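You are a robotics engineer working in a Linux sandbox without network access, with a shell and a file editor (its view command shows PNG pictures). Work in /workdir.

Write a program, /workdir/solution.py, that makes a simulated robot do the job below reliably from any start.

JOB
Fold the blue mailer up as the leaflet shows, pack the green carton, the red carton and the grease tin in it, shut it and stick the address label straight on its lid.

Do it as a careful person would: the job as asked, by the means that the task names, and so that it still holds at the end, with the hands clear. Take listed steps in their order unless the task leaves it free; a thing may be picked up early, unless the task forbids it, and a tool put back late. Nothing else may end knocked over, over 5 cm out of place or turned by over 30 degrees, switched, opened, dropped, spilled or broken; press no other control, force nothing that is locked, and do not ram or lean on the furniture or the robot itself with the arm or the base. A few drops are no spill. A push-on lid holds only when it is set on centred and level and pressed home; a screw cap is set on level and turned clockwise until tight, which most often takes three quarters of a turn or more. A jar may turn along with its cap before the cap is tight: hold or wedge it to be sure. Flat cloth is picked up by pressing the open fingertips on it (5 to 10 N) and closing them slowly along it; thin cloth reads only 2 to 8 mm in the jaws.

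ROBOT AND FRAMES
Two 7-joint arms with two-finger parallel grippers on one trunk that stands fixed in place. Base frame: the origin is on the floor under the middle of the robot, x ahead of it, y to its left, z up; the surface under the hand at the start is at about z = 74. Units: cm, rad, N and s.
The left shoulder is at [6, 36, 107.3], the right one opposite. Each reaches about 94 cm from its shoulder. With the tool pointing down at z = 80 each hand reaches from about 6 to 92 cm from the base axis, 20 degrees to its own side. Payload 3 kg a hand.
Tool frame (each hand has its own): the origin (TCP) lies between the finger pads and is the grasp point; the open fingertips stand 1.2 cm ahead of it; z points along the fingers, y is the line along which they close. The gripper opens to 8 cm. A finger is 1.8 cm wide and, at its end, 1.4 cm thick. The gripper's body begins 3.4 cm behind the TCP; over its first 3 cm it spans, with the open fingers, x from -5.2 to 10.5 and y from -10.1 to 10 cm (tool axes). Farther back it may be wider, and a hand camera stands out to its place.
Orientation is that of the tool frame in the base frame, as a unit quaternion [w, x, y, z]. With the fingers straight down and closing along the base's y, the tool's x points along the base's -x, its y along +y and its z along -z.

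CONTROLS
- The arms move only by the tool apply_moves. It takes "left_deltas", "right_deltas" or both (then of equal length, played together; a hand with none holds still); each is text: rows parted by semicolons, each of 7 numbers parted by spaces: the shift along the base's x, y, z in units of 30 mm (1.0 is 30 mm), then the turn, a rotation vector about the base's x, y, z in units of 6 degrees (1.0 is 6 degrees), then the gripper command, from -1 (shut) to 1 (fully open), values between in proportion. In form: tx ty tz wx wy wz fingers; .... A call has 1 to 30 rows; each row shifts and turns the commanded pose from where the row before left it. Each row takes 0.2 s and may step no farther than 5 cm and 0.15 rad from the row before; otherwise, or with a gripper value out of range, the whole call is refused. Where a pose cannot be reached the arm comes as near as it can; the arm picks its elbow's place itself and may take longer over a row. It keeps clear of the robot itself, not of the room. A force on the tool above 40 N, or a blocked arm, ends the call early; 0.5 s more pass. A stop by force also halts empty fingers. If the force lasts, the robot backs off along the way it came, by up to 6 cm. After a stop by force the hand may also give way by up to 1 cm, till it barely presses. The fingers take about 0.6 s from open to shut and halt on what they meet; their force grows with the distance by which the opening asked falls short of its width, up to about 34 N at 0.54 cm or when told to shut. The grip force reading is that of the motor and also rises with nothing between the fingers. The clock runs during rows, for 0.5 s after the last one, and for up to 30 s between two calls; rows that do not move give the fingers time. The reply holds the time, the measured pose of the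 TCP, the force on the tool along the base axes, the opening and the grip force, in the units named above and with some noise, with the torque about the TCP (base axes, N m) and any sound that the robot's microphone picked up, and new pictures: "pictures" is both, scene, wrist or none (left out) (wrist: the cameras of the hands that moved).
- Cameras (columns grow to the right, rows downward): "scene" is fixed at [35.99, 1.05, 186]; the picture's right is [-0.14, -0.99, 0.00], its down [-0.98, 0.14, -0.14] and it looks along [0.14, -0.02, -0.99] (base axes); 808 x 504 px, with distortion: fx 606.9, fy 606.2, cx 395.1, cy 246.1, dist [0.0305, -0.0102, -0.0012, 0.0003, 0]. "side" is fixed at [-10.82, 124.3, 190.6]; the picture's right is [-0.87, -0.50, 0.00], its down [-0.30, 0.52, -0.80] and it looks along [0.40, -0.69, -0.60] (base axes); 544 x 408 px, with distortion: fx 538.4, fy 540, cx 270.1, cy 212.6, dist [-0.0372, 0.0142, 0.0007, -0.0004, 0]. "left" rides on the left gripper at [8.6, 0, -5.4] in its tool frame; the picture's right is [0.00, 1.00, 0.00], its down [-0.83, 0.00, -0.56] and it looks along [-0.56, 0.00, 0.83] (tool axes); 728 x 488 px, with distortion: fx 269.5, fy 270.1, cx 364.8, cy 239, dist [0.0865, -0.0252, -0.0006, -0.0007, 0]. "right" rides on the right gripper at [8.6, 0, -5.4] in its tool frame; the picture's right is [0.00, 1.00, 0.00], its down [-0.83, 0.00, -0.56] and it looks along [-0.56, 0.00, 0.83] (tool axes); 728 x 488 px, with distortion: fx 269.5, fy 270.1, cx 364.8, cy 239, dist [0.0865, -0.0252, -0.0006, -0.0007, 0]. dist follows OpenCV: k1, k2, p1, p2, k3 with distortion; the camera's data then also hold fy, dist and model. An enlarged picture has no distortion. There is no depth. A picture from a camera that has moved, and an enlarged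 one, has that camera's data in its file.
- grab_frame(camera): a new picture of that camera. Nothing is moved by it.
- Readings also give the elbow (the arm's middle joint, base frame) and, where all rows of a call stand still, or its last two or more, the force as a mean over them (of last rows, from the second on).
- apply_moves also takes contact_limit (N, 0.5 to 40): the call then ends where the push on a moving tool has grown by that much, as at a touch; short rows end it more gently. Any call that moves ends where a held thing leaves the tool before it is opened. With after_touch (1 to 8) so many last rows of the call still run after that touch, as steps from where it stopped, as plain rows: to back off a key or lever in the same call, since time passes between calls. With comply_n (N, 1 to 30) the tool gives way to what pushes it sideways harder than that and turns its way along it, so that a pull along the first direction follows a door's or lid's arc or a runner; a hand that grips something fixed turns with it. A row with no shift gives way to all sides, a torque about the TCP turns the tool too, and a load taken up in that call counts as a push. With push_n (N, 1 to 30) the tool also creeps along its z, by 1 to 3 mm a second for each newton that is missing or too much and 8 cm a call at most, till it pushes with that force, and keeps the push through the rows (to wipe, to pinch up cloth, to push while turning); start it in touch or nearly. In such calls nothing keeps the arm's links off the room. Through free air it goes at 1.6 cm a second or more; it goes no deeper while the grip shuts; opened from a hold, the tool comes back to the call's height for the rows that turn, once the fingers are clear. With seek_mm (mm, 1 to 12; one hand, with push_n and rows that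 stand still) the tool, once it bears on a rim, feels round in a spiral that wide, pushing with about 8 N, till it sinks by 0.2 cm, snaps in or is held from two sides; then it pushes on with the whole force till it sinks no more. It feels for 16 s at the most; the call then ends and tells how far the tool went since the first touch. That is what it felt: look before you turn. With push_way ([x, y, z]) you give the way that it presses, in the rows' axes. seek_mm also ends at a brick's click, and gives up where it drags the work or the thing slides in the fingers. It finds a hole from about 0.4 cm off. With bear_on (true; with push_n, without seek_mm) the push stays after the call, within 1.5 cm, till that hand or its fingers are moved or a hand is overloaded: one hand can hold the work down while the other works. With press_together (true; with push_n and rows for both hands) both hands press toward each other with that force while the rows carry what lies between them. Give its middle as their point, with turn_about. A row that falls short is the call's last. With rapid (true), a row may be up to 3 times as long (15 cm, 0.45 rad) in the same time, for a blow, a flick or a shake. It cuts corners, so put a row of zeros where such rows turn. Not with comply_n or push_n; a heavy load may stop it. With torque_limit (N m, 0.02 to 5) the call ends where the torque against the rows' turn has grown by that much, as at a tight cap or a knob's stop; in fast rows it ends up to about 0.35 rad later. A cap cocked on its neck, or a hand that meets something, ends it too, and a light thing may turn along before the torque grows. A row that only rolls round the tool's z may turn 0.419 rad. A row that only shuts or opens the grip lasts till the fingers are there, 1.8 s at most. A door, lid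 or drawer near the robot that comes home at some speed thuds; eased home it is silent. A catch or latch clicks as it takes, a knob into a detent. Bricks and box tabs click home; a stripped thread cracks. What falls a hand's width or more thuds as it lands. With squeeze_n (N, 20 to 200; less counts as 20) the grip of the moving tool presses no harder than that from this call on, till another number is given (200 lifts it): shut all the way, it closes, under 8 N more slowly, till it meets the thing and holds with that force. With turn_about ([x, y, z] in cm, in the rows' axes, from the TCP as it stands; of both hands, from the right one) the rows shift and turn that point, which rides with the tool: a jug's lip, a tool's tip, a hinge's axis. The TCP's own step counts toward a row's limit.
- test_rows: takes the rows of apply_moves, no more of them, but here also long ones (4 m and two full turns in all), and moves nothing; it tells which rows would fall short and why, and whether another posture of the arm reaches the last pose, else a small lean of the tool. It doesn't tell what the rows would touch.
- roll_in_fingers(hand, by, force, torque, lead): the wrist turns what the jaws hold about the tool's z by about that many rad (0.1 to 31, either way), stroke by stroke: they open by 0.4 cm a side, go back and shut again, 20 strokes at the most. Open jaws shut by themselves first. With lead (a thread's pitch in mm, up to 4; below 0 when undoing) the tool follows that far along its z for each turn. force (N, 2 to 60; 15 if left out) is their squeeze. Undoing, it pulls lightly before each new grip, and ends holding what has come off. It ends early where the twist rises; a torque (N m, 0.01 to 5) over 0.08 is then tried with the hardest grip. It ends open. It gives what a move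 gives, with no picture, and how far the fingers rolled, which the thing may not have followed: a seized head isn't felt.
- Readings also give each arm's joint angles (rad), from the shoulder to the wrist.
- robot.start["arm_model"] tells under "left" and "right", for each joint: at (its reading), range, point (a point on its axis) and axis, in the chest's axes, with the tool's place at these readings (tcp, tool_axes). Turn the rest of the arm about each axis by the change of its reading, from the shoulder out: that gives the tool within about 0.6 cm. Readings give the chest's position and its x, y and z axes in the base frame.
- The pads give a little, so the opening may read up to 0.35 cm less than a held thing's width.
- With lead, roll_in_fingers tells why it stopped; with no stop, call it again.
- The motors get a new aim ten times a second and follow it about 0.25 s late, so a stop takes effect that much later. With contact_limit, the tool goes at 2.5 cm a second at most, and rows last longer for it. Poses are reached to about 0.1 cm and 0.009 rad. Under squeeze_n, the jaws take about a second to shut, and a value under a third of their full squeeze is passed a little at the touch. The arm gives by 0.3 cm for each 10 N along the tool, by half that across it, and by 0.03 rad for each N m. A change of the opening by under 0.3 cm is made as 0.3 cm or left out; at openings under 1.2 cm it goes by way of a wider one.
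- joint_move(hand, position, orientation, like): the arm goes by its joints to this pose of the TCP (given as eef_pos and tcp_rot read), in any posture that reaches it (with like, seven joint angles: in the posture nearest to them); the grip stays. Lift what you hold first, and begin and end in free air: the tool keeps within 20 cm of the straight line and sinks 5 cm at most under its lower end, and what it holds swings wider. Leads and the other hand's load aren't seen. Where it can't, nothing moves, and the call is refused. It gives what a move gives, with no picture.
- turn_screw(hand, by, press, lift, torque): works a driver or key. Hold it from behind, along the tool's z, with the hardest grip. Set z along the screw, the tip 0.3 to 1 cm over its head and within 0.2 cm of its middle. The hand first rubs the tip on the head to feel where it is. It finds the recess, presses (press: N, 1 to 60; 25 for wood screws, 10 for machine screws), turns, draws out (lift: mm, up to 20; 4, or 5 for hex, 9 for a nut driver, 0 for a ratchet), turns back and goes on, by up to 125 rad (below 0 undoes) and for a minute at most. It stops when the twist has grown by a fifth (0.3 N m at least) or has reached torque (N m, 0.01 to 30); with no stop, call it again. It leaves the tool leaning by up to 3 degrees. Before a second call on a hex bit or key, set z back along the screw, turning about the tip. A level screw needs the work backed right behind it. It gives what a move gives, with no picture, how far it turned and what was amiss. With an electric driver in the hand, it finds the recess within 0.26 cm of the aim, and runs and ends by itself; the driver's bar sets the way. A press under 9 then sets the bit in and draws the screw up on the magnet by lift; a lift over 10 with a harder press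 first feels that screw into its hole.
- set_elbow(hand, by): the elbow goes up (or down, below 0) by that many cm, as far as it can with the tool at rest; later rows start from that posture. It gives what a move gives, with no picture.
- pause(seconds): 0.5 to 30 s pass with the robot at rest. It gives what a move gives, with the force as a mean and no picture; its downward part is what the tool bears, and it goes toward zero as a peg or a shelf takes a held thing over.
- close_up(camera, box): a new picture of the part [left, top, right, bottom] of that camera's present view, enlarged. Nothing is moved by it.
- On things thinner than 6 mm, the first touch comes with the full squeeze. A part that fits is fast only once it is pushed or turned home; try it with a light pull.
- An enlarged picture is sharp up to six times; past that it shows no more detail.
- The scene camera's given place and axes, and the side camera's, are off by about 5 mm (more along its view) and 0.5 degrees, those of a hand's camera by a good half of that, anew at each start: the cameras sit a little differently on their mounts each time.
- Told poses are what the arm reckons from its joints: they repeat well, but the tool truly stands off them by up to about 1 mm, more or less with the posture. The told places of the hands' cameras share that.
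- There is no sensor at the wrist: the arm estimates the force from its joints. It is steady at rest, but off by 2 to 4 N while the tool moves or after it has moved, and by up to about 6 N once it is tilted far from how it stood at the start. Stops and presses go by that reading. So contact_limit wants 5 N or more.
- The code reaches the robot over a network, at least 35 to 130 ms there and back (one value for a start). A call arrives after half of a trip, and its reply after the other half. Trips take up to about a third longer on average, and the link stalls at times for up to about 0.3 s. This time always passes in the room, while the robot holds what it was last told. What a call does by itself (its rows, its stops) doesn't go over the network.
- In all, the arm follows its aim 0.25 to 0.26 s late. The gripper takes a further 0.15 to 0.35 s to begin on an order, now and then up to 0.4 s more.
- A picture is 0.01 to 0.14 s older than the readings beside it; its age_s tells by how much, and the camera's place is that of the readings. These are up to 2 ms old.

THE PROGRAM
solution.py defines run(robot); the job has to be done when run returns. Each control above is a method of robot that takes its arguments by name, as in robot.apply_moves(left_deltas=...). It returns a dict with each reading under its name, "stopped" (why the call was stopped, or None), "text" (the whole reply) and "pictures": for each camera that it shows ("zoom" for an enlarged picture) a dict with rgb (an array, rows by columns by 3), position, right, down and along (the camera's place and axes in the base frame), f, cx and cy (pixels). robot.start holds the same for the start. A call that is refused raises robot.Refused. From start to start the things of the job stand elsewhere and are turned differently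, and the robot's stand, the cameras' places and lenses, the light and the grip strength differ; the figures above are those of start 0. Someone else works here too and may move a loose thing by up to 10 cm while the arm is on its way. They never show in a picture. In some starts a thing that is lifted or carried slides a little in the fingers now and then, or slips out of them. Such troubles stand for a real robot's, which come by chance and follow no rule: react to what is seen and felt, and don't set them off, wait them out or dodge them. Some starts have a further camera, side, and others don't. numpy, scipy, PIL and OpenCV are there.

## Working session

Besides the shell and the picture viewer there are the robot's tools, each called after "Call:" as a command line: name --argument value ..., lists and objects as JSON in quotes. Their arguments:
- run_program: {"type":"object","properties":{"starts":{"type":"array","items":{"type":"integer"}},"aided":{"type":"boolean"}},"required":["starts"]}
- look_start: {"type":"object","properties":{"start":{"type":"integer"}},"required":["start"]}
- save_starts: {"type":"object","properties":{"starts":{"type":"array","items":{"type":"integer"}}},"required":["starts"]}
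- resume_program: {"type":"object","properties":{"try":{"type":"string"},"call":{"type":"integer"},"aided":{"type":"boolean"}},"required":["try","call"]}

Start 0 reads:
clock: 0.0
left_eef_pos: [44.93, 33.53, 99.26]
left_tcp_rot: [0.0, 0.0, 1.0, 0.0]
left_force: [0.0, 0.0, 0.0]
left_torque: [0.0, 0.0, 0.0]
left_opening: 7.99
left_grip_force: 0.0
left_joint angles: [-0.005, -0.37, 0.072, 2.679, 0.035, 0.833, 0.037]
left_elbow: [2.19, 35.41, 139.72]
right_eef_pos: [59.19, -10.61, 106.79]
right_tcp_rot: [0.0, 0.0, 1.0, 0.001]
right_force: [0.0, 0.0, 0.0]
right_torque: [0.0, 0.0, 0.0]
right_opening: 7.99
right_grip_force: 0.1
right_joint angles: [0.36, 0.127, 0.089, 1.918, -0.012, 1.098, 0.454]
right_elbow: [17.1, -31.0, 137.62]
chest position: [-0.0, 0.0, 107.3]
chest axes: [[1.0, 0.0, 0.0], [0.0, 1.0, 0.0], [0.0, 0.0, 1.0]]
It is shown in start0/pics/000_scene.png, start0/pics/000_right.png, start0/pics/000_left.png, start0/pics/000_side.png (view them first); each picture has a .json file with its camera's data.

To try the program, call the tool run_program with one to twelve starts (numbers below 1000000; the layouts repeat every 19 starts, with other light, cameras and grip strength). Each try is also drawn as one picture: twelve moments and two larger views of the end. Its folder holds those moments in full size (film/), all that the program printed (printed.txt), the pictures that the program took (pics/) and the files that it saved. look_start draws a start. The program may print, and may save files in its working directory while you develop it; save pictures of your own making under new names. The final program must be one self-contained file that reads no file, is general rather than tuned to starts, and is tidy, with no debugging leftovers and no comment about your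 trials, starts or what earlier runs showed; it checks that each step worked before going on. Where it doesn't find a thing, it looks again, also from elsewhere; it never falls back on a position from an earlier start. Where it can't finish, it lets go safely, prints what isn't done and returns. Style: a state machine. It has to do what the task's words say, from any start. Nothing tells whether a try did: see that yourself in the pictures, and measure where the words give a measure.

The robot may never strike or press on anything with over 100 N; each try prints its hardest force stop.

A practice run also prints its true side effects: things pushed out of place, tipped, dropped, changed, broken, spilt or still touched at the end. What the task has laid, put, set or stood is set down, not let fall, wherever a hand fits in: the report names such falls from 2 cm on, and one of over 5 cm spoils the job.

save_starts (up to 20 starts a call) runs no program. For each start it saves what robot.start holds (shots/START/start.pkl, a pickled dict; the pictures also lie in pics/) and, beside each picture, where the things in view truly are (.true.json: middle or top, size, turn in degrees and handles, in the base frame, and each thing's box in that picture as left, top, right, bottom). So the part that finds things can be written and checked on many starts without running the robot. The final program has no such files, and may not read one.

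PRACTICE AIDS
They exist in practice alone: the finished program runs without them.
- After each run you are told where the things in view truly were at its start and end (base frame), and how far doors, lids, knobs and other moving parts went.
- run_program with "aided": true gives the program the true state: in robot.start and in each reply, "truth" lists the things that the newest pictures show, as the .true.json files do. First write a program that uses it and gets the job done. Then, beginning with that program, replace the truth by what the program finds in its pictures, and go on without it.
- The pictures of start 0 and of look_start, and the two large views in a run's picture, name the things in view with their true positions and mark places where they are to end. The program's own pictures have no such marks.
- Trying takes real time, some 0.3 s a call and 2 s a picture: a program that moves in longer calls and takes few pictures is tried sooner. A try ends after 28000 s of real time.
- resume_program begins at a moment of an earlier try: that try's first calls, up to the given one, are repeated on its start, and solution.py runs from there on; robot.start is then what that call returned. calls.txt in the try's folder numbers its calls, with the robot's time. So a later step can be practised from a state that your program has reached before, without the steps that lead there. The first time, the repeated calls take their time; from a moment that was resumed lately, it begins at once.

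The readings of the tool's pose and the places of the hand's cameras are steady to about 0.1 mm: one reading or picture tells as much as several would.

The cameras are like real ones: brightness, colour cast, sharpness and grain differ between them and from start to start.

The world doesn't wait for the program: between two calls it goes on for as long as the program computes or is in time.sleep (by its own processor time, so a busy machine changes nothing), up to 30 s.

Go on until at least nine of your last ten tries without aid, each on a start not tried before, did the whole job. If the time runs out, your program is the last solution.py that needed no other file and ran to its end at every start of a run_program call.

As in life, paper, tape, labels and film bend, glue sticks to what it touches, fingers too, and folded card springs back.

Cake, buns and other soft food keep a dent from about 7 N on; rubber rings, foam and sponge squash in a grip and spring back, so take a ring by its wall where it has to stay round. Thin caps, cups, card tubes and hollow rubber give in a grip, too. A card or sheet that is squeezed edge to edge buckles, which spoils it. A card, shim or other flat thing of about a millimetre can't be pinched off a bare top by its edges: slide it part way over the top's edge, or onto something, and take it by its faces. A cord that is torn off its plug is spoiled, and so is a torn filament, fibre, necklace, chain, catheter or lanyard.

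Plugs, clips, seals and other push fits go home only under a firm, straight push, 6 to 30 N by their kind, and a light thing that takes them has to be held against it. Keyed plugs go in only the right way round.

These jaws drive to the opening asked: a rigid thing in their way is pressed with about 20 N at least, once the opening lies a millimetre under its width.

```bash
cd /workdir; ls -laR . | head -60; cat start0/pics/*.json | head -200; nproc; free -g; python3 -V; python3 -c "import cv2, scipy, numpy; print(cv2.__version__, scipy.__version__, numpy.__version__)"
```

```text
.:
total 16
drwxr-xr-x  4 agent agent 4096 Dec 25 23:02 .
drwxr-xr-x 22 root  root  4096 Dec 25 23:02 ..
drwxr-xr-x  2 agent agent 4096 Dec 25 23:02 pics
drwxr-xr-x  3 agent agent 4096 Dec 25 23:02 start0

./pics:
total 8
drwxr-xr-x 2 agent agent 4096 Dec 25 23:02 .
drwxr-xr-x 4 agent agent 4096 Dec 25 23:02 ..

./start0:
total 12
drwxr-xr-x 3 agent agent 4096 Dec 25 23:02 .
drwxr-xr-x 4 agent agent 4096 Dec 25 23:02 ..
drwxr-xr-x 2 agent agent 4096 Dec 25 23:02 pics

./start0/pics:
total 1872
drwxr-xr-x 2 agent agent   4096 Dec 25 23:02 .
drwxr-xr-x 3 agent agent   4096 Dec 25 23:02 ..
-rw-r--r-- 1 agent agent    274 Jan  1  1970 000_left.json
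-rw-r--r-- 1 agent agent 481862 Jan  1  1970 000_left.png
-rw-r--r-- 1 agent agent    273 Jan  1  1970 000_right.json
-rw-r--r-- 1 agent agent 460801 Jan  1  1970 000_right.png
-rw-r--r-- 1 agent agent    273 Jan  1  1970 000_scene.json
-rw-r--r-- 1 agent agent 617842 Jan  1  1970 000_scene.png
-rw-r--r-- 1 agent agent    276 Jan  1  1970 000_side.json
-rw-r--r-- 1 agent agent 325878 Jan  1  1970 000_side.png
{"position": [36.22, 33.47, 104.7], "right": [-0.0003, 1.0, -0.0009], "down": [0.8272, 0.0007, 0.5619], "along": [0.5619, -0.0005, -0.8272], "f": 269.5, "cx": 364.8, "cy": 239.0, "fy": 270.1, "dist": [0.0865, -0.0252, -0.0006, -0.0007, 0], "model": "radial", "age_s": 0.033}{"position": [50.6, -10.6, 112.17], "right": [-0.0003, 1.0, 0.0006], "down": [0.8268, -0.0002, 0.5625], "along": [0.5625, 0.0007, -0.8268], "f": 269.5, "cx": 364.8, "cy": 239.0, "fy": 270.1, "dist": [0.0865, -0.0252, -0.0006, -0.0007, 0], "model": "radial", "age_s": 0.032}{"position": [35.99, 1.05, 186.0], "right": [-0.1378, -0.9905, 0.0], "down": [-0.9803, 0.1364, -0.143], "along": [0.1416, -0.0197, -0.9897], "f": 606.9, "cx": 395.1, "cy": 246.1, "fy": 606.2, "dist": [0.0305, -0.0102, -0.0012, 0.0003, 0], "model": "radial", "age_s": 0.039}{"position": [-10.82, 124.3, 190.6], "right": [-0.8681, -0.4963, 0.0], "down": [-0.2996, 0.5241, -0.7972], "along": [0.3957, -0.6921, -0.6037], "f": 538.4, "cx": 270.1, "cy": 212.6, "fy": 540.0, "dist": [-0.0372, 0.0142, 0.0007, -0.0004, 0], "model": "radial", "age_s": 0.026}2
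               total        used        free      shared  buff/cache   available
Mem:               3           0           3           0           0           3
Swap:              0           0           0
Python 3.13.15
4.12.0 1.16.1 2.3.5
```

View /workdir/start0/pics/000_scene.png

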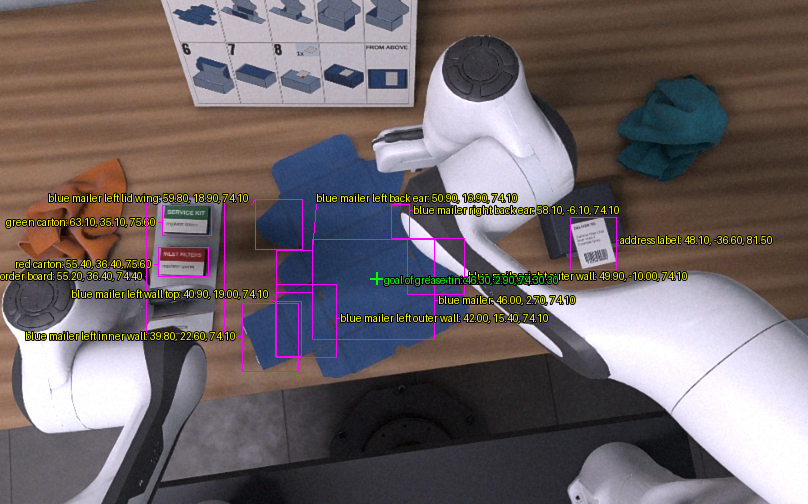

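View /workdir/start0/pics/000_right.png

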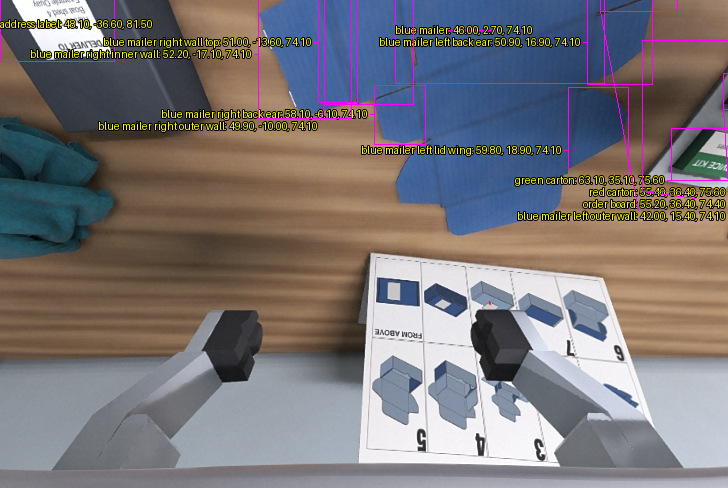

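View /workdir/start0/pics/000_left.png

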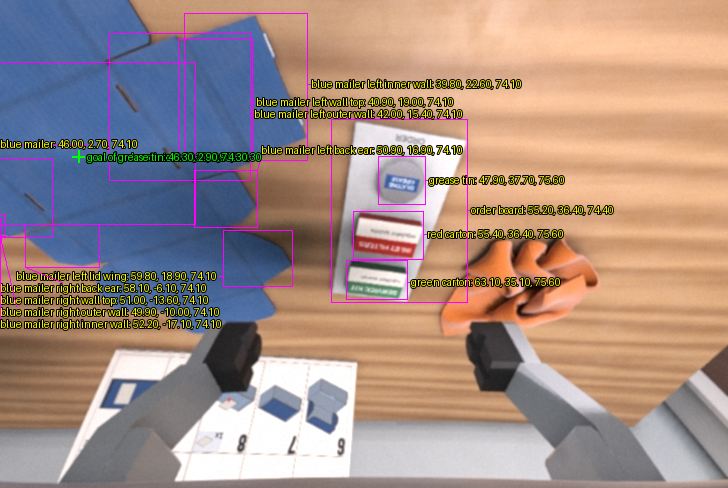

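View /workdir/start0/pics/000_side.png

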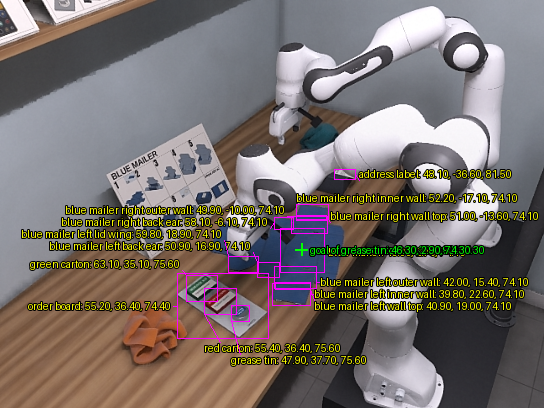

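Call:
save_starts --starts '[0,1,2,3,4,5,6,7,8,9,10,11,12,13,14,15,16,17,18]'

```text
shots/0: start.pkl, pics/000_scene.true.json, pics/000_right.true.json, pics/000_left.true.json, pics/000_side.true.json
shots/1: start.pkl, pics/000_scene.true.json, pics/000_right.true.json, pics/000_left.true.json, pics/000_side.true.json
shots/2: start.pkl, pics/000_scene.true.json, pics/000_right.true.json, pics/000_left.true.json, pics/000_side.true.json
shots/3: start.pkl, pics/000_scene.true.json, pics/000_right.true.json, pics/000_left.true.json, pics/000_side.true.json
shots/4: start.pkl, pics/000_scene.true.json, pics/000_right.true.json, pics/000_left.true.json, pics/000_side.true.json
shots/5: start.pkl, pics/000_scene.true.json, pics/000_right.true.json, pics/000_left.true.json, pics/000_side.true.json
shots/6: start.pkl, pics/000_scene.true.json, pics/000_right.true.json, pics/000_left.true.json, pics/000_side.true.json
shots/7: start.pkl, pics/000_scene.true.json, pics/000_right.true.json, pics/000_left.true.json, pics/000_side.true.json
shots/8: start.pkl, pics/000_scene.true.json, pics/000_right.true.json, pics/000_left.true.json, pics/000_side.true.json
shots/9: start.pkl, pics/000_scene.true.json, pics/000_right.true.json, pics/000_left.true.json, pics/000_side.true.json
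shots/10: start.pkl, pics/000_scene.true.json, pics/000_right.true.json, pics/000_left.true.json, pics/000_side.true.json
shots/11: start.pkl, pics/000_scene.true.json, pics/000_right.true.json, pics/000_left.true.json, pics/000_side.true.json
shots/12: start.pkl, pics/000_scene.true.json, pics/000_right.true.json, pics/000_left.true.json, pics/000_side.true.json
shots/13: start.pkl, pics/000_scene.true.json, pics/000_right.true.json, pics/000_left.true.json, pics/000_side.true.json
shots/14: start.pkl, pics/000_scene.true.json, pics/000_right.true.json, pics/000_left.true.json, pics/000_side.true.json
shots/15: start.pkl, pics/000_scene.true.json, pics/000_right.true.json, pics/000_left.true.json, pics/000_side.true.json
shots/16: start.pkl, pics/000_scene.true.json, pics/000_right.true.json, pics/000_left.true.json, pics/000_side.true.json
shots/17: start.pkl, pics/000_scene.true.json, pics/000_right.true.json, pics/000_left.true.json, pics/000_side.true.json
shots/18: start.pkl, pics/000_scene.true.json, pics/000_right.true.json, pics/000_left.true.json, pics/000_side.true.json
```

```bash
cd /workdir; ls shots/0 shots/0/pics; cat shots/0/pics/000_scene.true.json; echo; python3 -c "
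import pickle
s=pickle.load(open('shots/0/start.pkl','rb'))
for k,v in s.items():
    if k=='pictures':
        for c,p in v.items(): print(c,{a:(b.shape if a=='rgb' else b) for a,b in p.items()})
    else: print(k,':',v)
"
```

```text
shots/0:
pics
start.pkl

shots/0/pics:
000_left.json
000_left.png
000_left.true.json
000_right.json
000_right.png
000_right.true.json
000_scene.json
000_scene.png
000_scene.true.json
000_side.json
000_side.png
000_side.true.json
{"time_s": 0.0, "things": [{"name": "blue mailer", "centre": [46.0, 2.7, 74.1], "size": [19.6, 11.3, 0.3], "yaw": -73.0, "tilt": 0, "foot_top_z": [74.0, 74.3], "box": [312, 239, 434, 339]}, {"name": "green carton", "centre": [63.1, 35.1, 75.6], "size": [8.0, 5.0, 1.6], "yaw": -100.0, "tilt": 0, "foot_top_z": [74.8, 76.4], "box": [162, 205, 211, 235]}, {"name": "blue mailer inside", "top": [46.3, 2.9, 74.3], "size": [15.2, 8.6], "yaw": -73.0}, {"name": "red carton", "centre": [55.4, 36.4, 75.6], "size": [8.0, 5.0, 1.6], "yaw": -100.0, "tilt": 0, "foot_top_z": [74.8, 76.4], "box": [158, 247, 208, 276]}, {"name": "grease tin", "centre": [47.9, 37.7, 75.6], "size": [5.0, 5.0, 1.6], "yaw": -100.0, "tilt": 0, "foot_top_z": [74.8, 76.4]}, {"name": "address label", "centre": [48.1, -36.6, 81.5], "size": [6.0, 8.0, 0.0], "yaw": -85.0, "tilt": 0, "foot_top_z": [81.4, 81.6], "box": [570, 217, 616, 269]}, {"name": "order board", "centre": [55.2, 36.4, 74.4], "size": [12.0, 25.0, 0.8], "yaw": -100.0, "tilt": 0, "foot_top_z": [74.0, 74.8], "box": [146, 197, 224, 333]}, {"name": "blue mailer left inner wall", "centre": [39.8, 22.6, 74.1], "handles": [[39.0, 25.1, 74.1]], "moves": "turns", "axis": [0.95, 0.3, 0.0], "pivot": [40.8, 19.4, 74.1], "now": 0.0, "shut_open": [90.0, 0.0], "box": [242, 303, 298, 371]}, {"name": "blue mailer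 left wall top", "centre": [40.9, 19.0, 74.1], "moves": "turns", "axis": [0.95, 0.3, 0.0], "pivot": [41.0, 18.7, 74.1], "now": 0.0, "shut_open": [90.0, 0.0], "box": [275, 301, 301, 356]}, {"name": "blue mailer left back ear", "centre": [50.9, 16.9, 74.1], "handles": [[50.0, 18.6, 74.1]], "moves": "turns", "axis": [0.95, 0.3, 0.0], "pivot": [51.9, 14.5, 74.1], "now": 0.0, "shut_open": [90.0, 0.0], "box": [276, 250, 312, 292]}, {"name": "blue mailer left outer wall", "centre": [42.0, 15.4, 74.1], "moves": "turns", "axis": [0.95, 0.3, 0.0], "pivot": [43.0, 12.1, 74.1], "now": -0.0, "shut_open": [90.0, 0.0], "box": [276, 284, 336, 357]}, {"name": "blue mailer left lid wing", "centre": [59.8, 18.9, 74.1], "handles": [[60.1, 21.7, 74.1]], "moves": "turns", "axis": [0.95, 0.3, 0.0], "pivot": [60.4, 16.4, 74.1], "now": 0.0, "shut_open": [90.0, 0.0], "box": [255, 199, 302, 249]}, {"name": "blue mailer right back ear", "centre": [58.1, -6.1, 74.1], "handles": [[58.3, -8.0, 74.1]], "moves": "turns", "axis": [-0.95, -0.3, 0.0], "pivot": [57.5, -3.6, 74.1], "now": 0.0, "shut_open": [90.0, 0.0], "box": [391, 204, 409, 238]}, {"name": "blue mailer right wall top", "centre": [51.0, -13.6, 74.1], "moves": "turns", "axis": [-0.95, -0.3, 0.0], "pivot": [50.9, -13.2, 74.1], "now": 0.0, "shut_open": [90.0, 0.0]}, {"name": "blue mailer right outer wall", "centre": [49.9, -10.0, 74.1], "moves": "turns", "axis": [-0.95, -0.3, 0.0], "pivot": [48.9, -6.6, 74.1], "now": -0.0, "shut_open": [90.0, 0.0], "box": [407, 238, 464, 294]}, {"name": "blue mailer right inner wall", "centre": [52.2, -17.1, 74.1], "handles": [[52.9, -19.6, 74.1]], "moves": "turns", "axis": [-0.95, -0.3, 0.0], "pivot": [51.1, -13.9, 74.1], "now": 0.0, "shut_open": [90.0, 0.0]}]}
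stopped : None
text : clock: 0.0
left_eef_pos: [44.93, 33.53, 99.26]
left_tcp_rot: [0.0, 0.0, 1.0, 0.0]
left_force: [0.0, 0.0, 0.0]
left_torque: [0.0, 0.0, 0.0]
left_opening: 7.99
left_grip_force: 0.0
left_joint angles: [-0.005, -0.37, 0.072, 2.679, 0.035, 0.833, 0.037]
left_elbow: [2.19, 35.41, 139.72]
right_eef_pos: [59.19, -10.61, 106.79]
right_tcp_rot: [0.0, 0.0, 1.0, 0.001]
right_force: [0.0, 0.0, 0.0]
right_torque: [0.0, 0.0, 0.0]
right_opening: 7.99
right_grip_force: 0.1
right_joint angles: [0.36, 0.127, 0.089, 1.918, -0.012, 1.098, 0.454]
right_elbow: [17.1, -31.0, 137.62]
chest position: [-0.0, 0.0, 107.3]
chest axes: [[1.0, 0.0, 0.0], [0.0, 1.0, 0.0], [0.0, 0.0, 1.0]]
clock : 0.0
left_eef_pos : [44.93, 33.53, 99.26]
left_tcp_rot : [0.0, 0.0, 1.0, 0.0]
left_force : [0.0, 0.0, 0.0]
left_torque : [0.0, 0.0, 0.0]
left_opening : 7.99
left_grip_force : 0.0
left_joint angles : [-0.005, -0.37, 0.072, 2.679, 0.035, 0.833, 0.037]
left_elbow : [2.19, 35.41, 139.72]
right_eef_pos : [59.19, -10.61, 106.79]
right_tcp_rot : [0.0, 0.0, 1.0, 0.001]
right_force : [0.0, 0.0, 0.0]
right_torque : [0.0, 0.0, 0.0]
right_opening : 7.99
right_grip_force : 0.1
right_joint angles : [0.36, 0.127, 0.089, 1.918, -0.012, 1.098, 0.454]
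right_elbow : [17.1, -31.0, 137.62]
chest position : [-0.0, 0.0, 107.3]
chest axes : [[1.0, 0.0, 0.0], [0.0, 1.0, 0.0], [0.0, 0.0, 1.0]]
scene {'position': array([ 35.99,   1.05, 186.  ]), 'right': array([-0.1378, -0.9905,  0.    ]), 'down': array([-0.9803,  0.1364, -0.143 ]), 'along': array([ 0.1416, -0.0197, -0.9897]), 'f': 606.9, 'cx': 395.1, 'cy': 246.1, 'fy': 606.2, 'dist': array([ 0.0305, -0.0102, -0.0012,  0.0003,  0.    ]), 'model': 'radial', 'age_s': 0.039, 'rgb': (504, 808, 3)}
right {'position': array([ 50.6 , -10.6 , 112.17]), 'right': array([-3.e-04,  1.e+00,  6.e-04]), 'down': array([ 8.268e-01, -2.000e-04,  5.625e-01]), 'along': array([ 5.625e-01,  7.000e-04, -8.268e-01]), 'f': 269.5, 'cx': 364.8, 'cy': 239.0, 'fy': 270.1, 'dist': array([ 0.0865, -0.0252, -0.0006, -0.0007,  0.    ]), 'model': 'radial', 'age_s': 0.032, 'rgb': (488, 728, 3)}
left {'position': array([ 36.22,  33.47, 104.7 ]), 'right': array([-3.e-04,  1.e+00, -9.e-04]), 'down': array([8.272e-01, 7.000e-04, 5.619e-01]), 'along': array([ 5.619e-01, -5.000e-04, -8.272e-01]), 'f': 269.5, 'cx': 364.8, 'cy': 239.0, 'fy': 270.1, 'dist': array([ 0.0865, -0.0252, -0.0006, -0.0007,  0.    ]), 'model': 'radial', 'age_s': 0.033, 'rgb': (488, 728, 3)}
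side {'position': array([-10.82, 124.3 , 190.6 ]), 'right': array([-0.8681, -0.4963,  0.    ]), 'down': array([-0.2996,  0.5241, -0.7972]), 'along': array([ 0.3957, -0.6921, -0.6037]), 'f': 538.4, 'cx': 270.1, 'cy': 212.6, 'fy': 540.0, 'dist': array([-0.0372,  0.0142,  0.0007, -0.0004,  0.    ]), 'model': 'radial', 'age_s': 0.026, 'rgb': (408, 544, 3)}
arm_model : {'left': {'at': [-0.00559, -0.37036, 0.07103, 2.67995, 0.03491, 0.83182, 0.03718], 'range': [[-2.86234, 2.86234], [-1.72788, 1.72788], [-2.86234, 2.86234], [0.10472, 3.03687], [-2.86234, 2.86234], [-0.57596, 3.12414], [-3.64774, 2.07694]], 'point': [[6.0, 36.0, 0.0], [6.0, 36.0, 0.0], [-5.44, 35.94, 29.46], [2.23, 35.39, 32.44], [36.13, 33.84, 12.66], [36.13, 33.84, 12.66], [44.92, 33.52, 1.96]], 'axis': [[0.0, 0.0, -1.0], [-0.0056, 1.0, 0.0], [0.362, 0.002, -0.9322], [0.0606, 0.9978, 0.0257], [-0.7385, 0.0275, 0.6737], [0.0371, 0.9993, -0.0001], [0.0003, 0.0001, 1.0]], 'slides': [False, False, False, False, False, False, False], 'tcp': [44.92, 33.51, -8.04], 'tool_axes': [[-1.0, -0.0001, 0.0003], [-0.0001, 1.0, -0.0001], [-0.0003, -0.0001, -1.0]]}, 'right': {'at': [0.36006, 0.12671, 0.08884, 1.91742, -0.01134, 1.09694, 0.45326], 'range': [[-2.86234, 2.86234], [-1.72788, 1.72788], [-2.86234, 2.86234], [0.10472, 3.03687], [-2.86234, 2.86234], [-0.57596, 3.12414], [-3.64774, 2.07694]], 'point': [[6.0, -36.0, 0.0], [6.0, -36.0, 0.0], [9.74, -34.59, 31.35], [17.11, -31.04, 30.31], [51.26, -14.49, 20.17], [51.26, -14.49, 20.17], [59.17, -10.62, 9.48]], 'axis': [[0.0, 0.0, 1.0], [-0.3523, 0.9359, 0.0], [0.1183, 0.0445, 0.992], [-0.4333, 0.9012, 0.0112], [0.8002, 0.3904, -0.4554], [-0.438, 0.899, 0.0011], [0.0005, 0.0014, -1.0]], 'slides': [False, False, False, False, False, False, False], 'tcp': [59.18, -10.61, -0.52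], 'tool_axes': [[-1.0, -0.0002, -0.0005], [-0.0002, 1.0, 0.0014], [0.0005, 0.0014, -1.0]]}}
```

```bash
cd /workdir; mkdir -p dev v; cat > dev/mont.py <<'E'
import sys,cv2,numpy as np
def mont(files,out,cols=3,w=660):
    ims=[]
    for f in files:
        im=cv2.imread(f)
        if im is None: im=np.zeros((400,640,3),np.uint8)
        im=cv2.resize(im,(w,int(im.shape[0]*w/im.shape[1])),interpolation=cv2.INTER_AREA)
        cv2.putText(im,'/'.join(f.split('/')[-3:]),(4,14),0,0.45,(0,255,255),1)
        ims.append(im)
    h=max(i.shape[0] for i in ims)
    ims=[np.pad(i,((0,h-i.shape[0]),(0,0),(0,0))) for i in ims]
    while len(ims)%cols: ims.append(np.zeros_like(ims[0]))
    cv2.imwrite(out,np.vstack([np.hstack(ims[i:i+cols]) for i in range(0,len(ims),cols)]))
if __name__=='__main__':
    mont(sys.argv[4:],sys.argv[1],int(sys.argv[2]),int(sys.argv[3]))
E
python3 dev/mont.py v/m1.png 3 660 $(for i in 0 1 2 3 4 5 6 7 8; do echo shots/$i/pics/000_scene.png; done)
python3 dev/mont.py v/m2.png 3 660 $(for i in 9 10 11 12 13 14 15 16 17 18; do echo shots/$i/pics/000_scene.png; done)
python3 - <<'E'
import json,glob,pickle
for i in range(19):
    th={}
    for f in glob.glob(f'shots/{i}/pics/*.true.json'):
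        for t in json.load(open(f))['things']: th[t['name']]=t
    s=pickle.load(open(f'shots/{i}/start.pkl','rb'))
    print(i,s['left_eef_pos'],s['right_eef_pos'],s['chest position'],list(s['pictures']))
    for n,t in th.items():
        if 'size' in t: print('    ',n,t.get('centre',t.get('top')),t['size'],t['yaw'],t.get('foot_top_z'))
E
```

```text
0 [44.93, 33.53, 99.26] [59.19, -10.61, 106.79] [-0.0, 0.0, 107.3] ['scene', 'right', 'left', 'side']
     blue mailer [46.0, 2.7, 74.1] [19.6, 11.3, 0.3] -73.0 [74.0, 74.3]
     green carton [63.1, 35.1, 75.6] [8.0, 5.0, 1.6] -100.0 [74.8, 76.4]
     blue mailer inside [46.3, 2.9, 74.3] [15.2, 8.6] -73.0 None
     red carton [55.4, 36.4, 75.6] [8.0, 5.0, 1.6] -100.0 [74.8, 76.4]
     grease tin [47.9, 37.7, 75.6] [5.0, 5.0, 1.6] -100.0 [74.8, 76.4]
     address label [48.1, -36.6, 81.5] [6.0, 8.0, 0.0] -85.0 [81.4, 81.6]
     order board [55.2, 36.4, 74.4] [12.0, 25.0, 0.8] -100.0 [74.0, 74.8]
1 [55.54, 40.49, 100.89] [55.28, -15.57, 101.85] [-0.0, 0.01, 107.3] ['scene', 'right', 'left', 'side']
     blue mailer [43.3, -1.0, 74.1] [19.6, 11.3, 0.3] -92.0 [74.0, 74.3]
     green carton [49.1, 29.9, 75.6] [8.0, 5.0, 1.6] -87.0 [74.8, 76.4]
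     blue mailer inside [43.7, -1.0, 74.3] [15.2, 8.6] -92.0 None
     red carton [41.3, 29.6, 75.6] [8.0, 5.0, 1.6] -87.0 [74.8, 76.4]
     grease tin [33.7, 29.2, 75.6] [5.0, 5.0, 1.6] -87.0 [74.8, 76.4]
     address label [39.4, -39.8, 81.5] [6.0, 8.0, 0.0] -73.0 [81.4, 81.6]
     order board [41.1, 29.6, 74.4] [12.0, 25.0, 0.8] -87.0 [74.0, 74.8]
2 [59.59, 23.04, 102.74] [62.21, -19.0, 105.56] [-0.0, 0.0, 107.3] ['scene', 'right', 'left', 'side']
     blue mailer [50.7, -6.4, 74.1] [19.6, 11.3, 0.3] -97.0 [74.0, 74.3]
     green carton [51.4, 27.6, 75.6] [8.0, 5.0, 1.6] 86.0 [74.8, 76.4]
     blue mailer inside [51.1, -6.5, 74.3] [15.2, 8.6] -97.0 None
     red carton [59.2, 27.0, 75.6] [8.0, 5.0, 1.6] 86.0 [74.8, 76.4]
     grease tin [66.8, 26.4, 75.6] [5.0, 5.0, 1.6] 86.0 [74.8, 76.4]
     address label [62.2, -43.7, 81.5] [6.0, 8.0, 0.0] -81.0 [81.4, 81.6]
     order board [59.4, 26.9, 74.4] [12.0, 25.0, 0.8] 86.0 [74.0, 74.8]
3 [45.12, 43.95, 105.36] [61.83, -4.1, 104.66] [0.0, 0.0, 107.3] ['scene', 'right', 'left', 'side']
     blue mailer [35.5, 7.5, 74.1] [19.6, 11.3, 0.3] -100.0 [74.0, 74.3]
     green carton [50.4, 41.0, 75.6] [8.0, 5.0, 1.6] -81.0 [74.8, 76.4]
     blue mailer inside [35.9, 7.5, 74.3] [15.2, 8.6] -100.0 None
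     red carton [42.7, 39.8, 75.6] [8.0, 5.0, 1.6] -81.0 [74.8, 76.4]
     grease tin [35.1, 38.7, 75.6] [5.0, 5.0, 1.6] -81.0 [74.8, 76.4]
     address label [45.2, -30.9, 81.5] [6.0, 8.0, 0.0] -99.0 [81.4, 81.6]
     order board [42.5, 39.8, 74.4] [12.0, 25.0, 0.8] -81.0 [74.0, 74.8]
4 [42.93, 28.57, 105.72] [66.52, -13.42, 102.87] [0.0, -0.01, 107.3] ['scene', 'right', 'left', 'side']
     blue mailer [41.6, -3.1, 74.1] [19.6, 11.3, 0.3] -74.0 [74.0, 74.3]
     green carton [48.9, 30.4, 75.6] [8.0, 5.0, 1.6] 96.0 [74.8, 76.4]
     blue mailer inside [42.0, -3.0, 74.3] [15.2, 8.6] -74.0 None
     red carton [56.7, 31.2, 75.6] [8.0, 5.0, 1.6] 96.0 [74.8, 76.4]
     grease tin [64.2, 32.0, 75.6] [5.0, 5.0, 1.6] 96.0 [74.8, 76.4]
     address label [45.9, -39.8, 81.5] [6.0, 8.0, 0.0] -90.0 [81.4, 81.6]
     order board [56.9, 31.3, 74.4] [12.0, 25.0, 0.8] 96.0 [74.0, 74.8]
5 [41.47, 33.85, 105.61] [61.09, -1.75, 101.13] [-0.01, -0.01, 107.32] ['scene', 'right', 'left', 'side']
     blue mailer [46.9, 9.5, 74.1] [19.6, 11.3, 0.3] -95.0 [74.0, 74.3]
     green carton [51.8, 42.3, 75.6] [8.0, 5.0, 1.6] 82.0 [74.8, 76.4]
     blue mailer inside [47.3, 9.4, 74.3] [15.2, 8.6] -95.0 None
     red carton [59.5, 41.2, 75.6] [8.0, 5.0, 1.6] 82.0 [74.8, 76.4]
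     grease tin [67.0, 40.2, 75.6] [5.0, 5.0, 1.6] 82.0 [74.8, 76.4]
     address label [48.2, -30.2, 81.5] [6.0, 8.0, 0.0] -97.0 [81.4, 81.6]
6 [51.65, 42.02, 108.07] [48.11, -6.28, 99.83] [-0.01, -0.02, 107.29] ['scene', 'right', 'left', 'side']
     blue mailer [56.3, 16.5, 74.1] [19.6, 11.3, 0.3] -111.0 [74.0, 74.3]
     green carton [83.4, 45.9, 75.6] [8.0, 5.0, 1.6] -93.0 [74.8, 76.4]
     blue mailer inside [56.7, 16.4, 74.3] [15.2, 8.6] -111.0 None
     red carton [75.6, 46.3, 75.6] [8.0, 5.0, 1.6] -93.0 [74.8, 76.4]
     grease tin [68.0, 46.6, 75.6] [5.0, 5.0, 1.6] -93.0 [74.8, 76.4]
     address label [63.2, -23.8, 81.5] [6.0, 8.0, 0.0] -121.0 [81.4, 81.6]
     label feeder [66.9, -26.0, 77.7] [12.0, 11.8, 7.5] -121.0 [74.0, 81.5]
7 [43.75, 45.18, 98.35] [47.95, -7.5, 105.27] [0.0, -0.0, 107.3] ['scene', 'right', 'left', 'side']
     blue mailer [51.0, 11.7, 74.1] [19.6, 11.3, 0.3] -63.0 [74.0, 74.3]
     green carton [58.7, 44.0, 75.6] [8.0, 5.0, 1.6] 79.0 [74.8, 76.4]
     blue mailer inside [51.3, 11.9, 74.3] [15.2, 8.6] -63.0 None
     red carton [66.3, 42.6, 75.6] [8.0, 5.0, 1.6] 79.0 [74.8, 76.4]
     grease tin [73.8, 41.2, 75.6] [5.0, 5.0, 1.6] 79.0 [74.8, 76.4]
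     address label [49.0, -30.3, 81.5] [6.0, 8.0, 0.0] -67.0 [81.4, 81.6]
     order board [66.5, 42.5, 74.4] [12.0, 25.0, 0.8] 79.0 [74.0, 74.8]
8 [46.84, 33.38, 99.45] [50.85, -7.55, 101.7] [0.01, 0.01, 107.3] ['scene', 'right', 'left', 'side']
     blue mailer [56.4, 8.1, 74.1] [19.6, 11.3, 0.3] -94.0 [74.0, 74.3]
     green carton [58.7, 38.4, 75.6] [8.0, 5.0, 1.6] -177.0 [74.8, 76.4]
     blue mailer inside [56.8, 8.0, 74.3] [15.2, 8.6] -94.0 None
     red carton [58.3, 46.2, 75.6] [8.0, 5.0, 1.6] -177.0 [74.8, 76.4]
     grease tin [57.9, 53.8, 75.6] [5.0, 5.0, 1.6] -177.0 [74.8, 76.4]
     address label [64.0, -29.9, 81.5] [6.0, 8.0, 0.0] -85.0 [81.4, 81.6]
     order board [58.3, 46.4, 74.4] [12.0, 25.0, 0.8] -177.0 [74.0, 74.8]
9 [53.04, 43.68, 98.58] [48.24, -5.4, 104.6] [0.0, -0.02, 107.3] ['scene', 'right', 'left', 'side']
     blue mailer [46.0, 3.1, 74.1] [19.6, 11.3, 0.3] -100.0 [74.0, 74.3]
     green carton [55.3, 35.2, 75.6] [8.0, 5.0, 1.6] -85.0 [74.8, 76.4]
     blue mailer inside [46.4, 3.0, 74.3] [15.2, 8.6] -100.0 None
     red carton [47.5, 34.5, 75.6] [8.0, 5.0, 1.6] -85.0 [74.8, 76.4]
     grease tin [39.9, 33.9, 75.6] [5.0, 5.0, 1.6] -85.0 [74.8, 76.4]
     address label [47.0, -31.1, 81.5] [6.0, 8.0, 0.0] -101.0 [81.4, 81.6]
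     order board [47.3, 34.5, 74.4] [12.0, 25.0, 0.8] -85.0 [74.0, 74.8]
10 [59.26, 27.31, 98.08] [53.19, -16.21, 102.24] [0.01, 0.0, 107.33] ['scene', 'right', 'left', 'side']
     blue mailer [56.6, -2.1, 74.1] [19.6, 11.3, 0.3] -100.0 [74.0, 74.3]
     green carton [65.3, 30.2, 75.6] [8.0, 5.0, 1.6] -90.0 [74.8, 76.4]
     blue mailer inside [57.0, -2.1, 74.3] [15.2, 8.6] -100.0 None
     red carton [57.5, 30.2, 75.6] [8.0, 5.0, 1.6] -90.0 [74.8, 76.4]
     grease tin [49.9, 30.3, 75.6] [5.0, 5.0, 1.6] -90.0 [74.8, 76.4]
     address label [54.9, -37.3, 81.5] [6.0, 8.0, 0.0] -99.0 [81.4, 81.6]
     order board [57.3, 30.2, 74.4] [12.0, 25.0, 0.8] -90.0 [74.0, 74.8]
11 [43.17, 30.2, 103.29] [54.45, -9.46, 102.15] [0.01, -0.0, 107.31] ['scene', 'right', 'left', 'side']
     blue mailer [38.0, 4.2, 74.1] [19.6, 11.3, 0.3] -73.0 [74.0, 74.3]
     green carton [48.3, 34.0, 75.6] [8.0, 5.0, 1.6] -94.0 [74.8, 76.4]
     blue mailer inside [38.4, 4.3, 74.3] [15.2, 8.6] -73.0 None
     red carton [40.5, 34.6, 75.6] [8.0, 5.0, 1.6] -94.0 [74.8, 76.4]
     grease tin [32.9, 35.2, 75.6] [5.0, 5.0, 1.6] -94.0 [74.8, 76.4]
     address label [47.4, -32.6, 81.5] [6.0, 8.0, 0.0] -116.0 [81.4, 81.6]
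     order board [40.3, 34.6, 74.4] [12.0, 25.0, 0.8] -94.0 [74.0, 74.8]
12 [47.19, 23.46, 102.12] [49.91, -12.92, 102.97] [-0.0, -0.01, 107.32] ['scene', 'right', 'left', 'side']
     blue mailer [55.1, -4.8, 74.1] [19.6, 11.3, 0.3] -95.0 [74.0, 74.3]
     green carton [49.8, 25.7, 75.6] [8.0, 5.0, 1.6] 96.0 [74.8, 76.4]
     blue mailer inside [55.5, -4.8, 74.3] [15.2, 8.6] -95.0 None
     red carton [57.5, 26.5, 75.6] [8.0, 5.0, 1.6] 96.0 [74.8, 76.4]
     grease tin [65.1, 27.2, 75.6] [5.0, 5.0, 1.6] 96.0 [74.8, 76.4]
     address label [56.4, -44.8, 81.5] [6.0, 8.0, 0.0] -79.0 [81.4, 81.6]
     order board [57.7, 26.5, 74.4] [12.0, 25.0, 0.8] 96.0 [74.0, 74.8]
13 [62.37, 25.76, 99.08] [48.97, -20.43, 102.95] [0.02, -0.0, 107.29] ['scene', 'right', 'left', 'side']
     blue mailer [52.3, -2.0, 74.1] [19.6, 11.3, 0.3] -116.0 [74.0, 74.3]
     green carton [54.5, 28.8, 75.6] [8.0, 5.0, 1.6] 83.0 [74.8, 76.4]
     blue mailer inside [52.7, -2.2, 74.3] [15.2, 8.6] -116.0 None
     red carton [62.3, 27.9, 75.6] [8.0, 5.0, 1.6] 83.0 [74.8, 76.4]
     grease tin [69.8, 27.0, 75.6] [5.0, 5.0, 1.6] 83.0 [74.8, 76.4]
     address label [54.0, -44.9, 81.5] [6.0, 8.0, 0.0] -76.0 [81.4, 81.6]
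     order board [62.5, 27.8, 74.4] [12.0, 25.0, 0.8] 83.0 [74.0, 74.8]
14 [45.7, 30.07, 103.0] [48.36, -4.0, 100.77] [0.01, -0.0, 107.31] ['scene', 'right', 'left', 'side']
     blue mailer [51.8, -2.1, 74.1] [19.6, 11.3, 0.3] -97.0 [74.0, 74.3]
     green carton [53.8, 49.3, 75.6] [8.0, 5.0, 1.6] -32.0 [74.8, 76.4]
     blue mailer inside [52.2, -2.1, 74.3] [15.2, 8.6] -97.0 None
     red carton [49.6, 42.7, 75.6] [8.0, 5.0, 1.6] -32.0 [74.8, 76.4]
     grease tin [45.6, 36.3, 75.6] [5.0, 5.0, 1.6] -32.0 [74.8, 76.4]
     address label [59.1, -28.8, 81.5] [6.0, 8.0, 0.0] -100.0 [81.4, 81.6]
     order board [49.5, 42.6, 74.4] [12.0, 25.0, 0.8] -32.0 [74.0, 74.8]
15 [56.69, 29.33, 103.29] [49.32, -14.78, 104.45] [0.01, 0.0, 107.31] ['scene', 'right', 'left', 'side']
     blue mailer [58.1, -3.0, 74.1] [19.6, 11.3, 0.3] -80.0 [74.0, 74.3]
     green carton [55.6, 26.7, 75.6] [8.0, 5.0, 1.6] 177.0 [74.8, 76.4]
     blue mailer inside [58.5, -2.9, 74.3] [15.2, 8.6] -80.0 None
     red carton [56.0, 34.5, 75.6] [8.0, 5.0, 1.6] 177.0 [74.8, 76.4]
     grease tin [56.4, 42.1, 75.6] [5.0, 5.0, 1.6] 177.0 [74.8, 76.4]
     address label [64.0, -36.3, 81.5] [6.0, 8.0, 0.0] -88.0 [81.4, 81.6]
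     order board [56.0, 34.7, 74.4] [12.0, 25.0, 0.8] 177.0 [74.0, 74.8]
16 [45.63, 28.18, 99.92] [40.61, -5.96, 107.09] [-0.01, -0.02, 107.29] ['scene', 'right', 'left', 'side']
     blue mailer [47.3, 5.5, 74.1] [19.6, 11.3, 0.3] -108.0 [74.0, 74.3]
     green carton [65.5, 34.0, 75.6] [8.0, 5.0, 1.6] -110.0 [74.8, 76.4]
     blue mailer inside [47.7, 5.4, 74.3] [15.2, 8.6] -108.0 None
     red carton [58.2, 36.7, 75.6] [8.0, 5.0, 1.6] -110.0 [74.8, 76.4]
     grease tin [51.1, 39.3, 75.6] [5.0, 5.0, 1.6] -110.0 [74.8, 76.4]
     address label [53.1, -34.6, 81.5] [6.0, 8.0, 0.0] -90.0 [81.4, 81.6]
     order board [58.0, 36.8, 74.4] [12.0, 25.0, 0.8] -110.0 [74.0, 74.8]
17 [42.9, 45.71, 101.22] [48.0, -7.5, 101.92] [-0.01, 0.0, 107.3] ['scene', 'right', 'left', 'side']
     blue mailer [46.3, 6.4, 74.1] [19.6, 11.3, 0.3] -72.0 [74.0, 74.3]
     green carton [61.0, 40.8, 75.6] [8.0, 5.0, 1.6] -96.0 [74.8, 76.4]
     blue mailer inside [46.6, 6.5, 74.3] [15.2, 8.6] -72.0 None
     red carton [53.3, 41.6, 75.6] [8.0, 5.0, 1.6] -96.0 [74.8, 76.4]
     grease tin [45.7, 42.4, 75.6] [5.0, 5.0, 1.6] -96.0 [74.8, 76.4]
     address label [50.1, -26.1, 81.5] [6.0, 8.0, 0.0] -121.0 [81.4, 81.6]
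     order board [53.1, 41.6, 74.4] [12.0, 25.0, 0.8] -96.0 [74.0, 74.8]
     label feeder [53.8, -28.3, 77.7] [12.0, 11.8, 7.5] -121.0 [74.0, 81.5]
18 [46.66, 27.04, 105.12] [53.67, -15.99, 108.21] [0.02, 0.01, 107.31] ['scene', 'right', 'left', 'side']
     blue mailer [51.8, -6.1, 74.1] [19.6, 11.3, 0.3] -64.0 [74.0, 74.3]
     green carton [65.1, 27.5, 75.6] [8.0, 5.0, 1.6] -91.0 [74.8, 76.4]
     blue mailer inside [52.2, -6.0, 74.3] [15.2, 8.6] -64.0 None
     red carton [57.3, 27.6, 75.6] [8.0, 5.0, 1.6] -91.0 [74.8, 76.4]
     grease tin [49.7, 27.7, 75.6] [5.0, 5.0, 1.6] -91.0 [74.8, 76.4]
     address label [58.6, -43.2, 81.5] [6.0, 8.0, 0.0] -100.0 [81.4, 81.6]
     order board [57.1, 27.6, 74.4] [12.0, 25.0, 0.8] -91.0 [74.0, 74.8]
```

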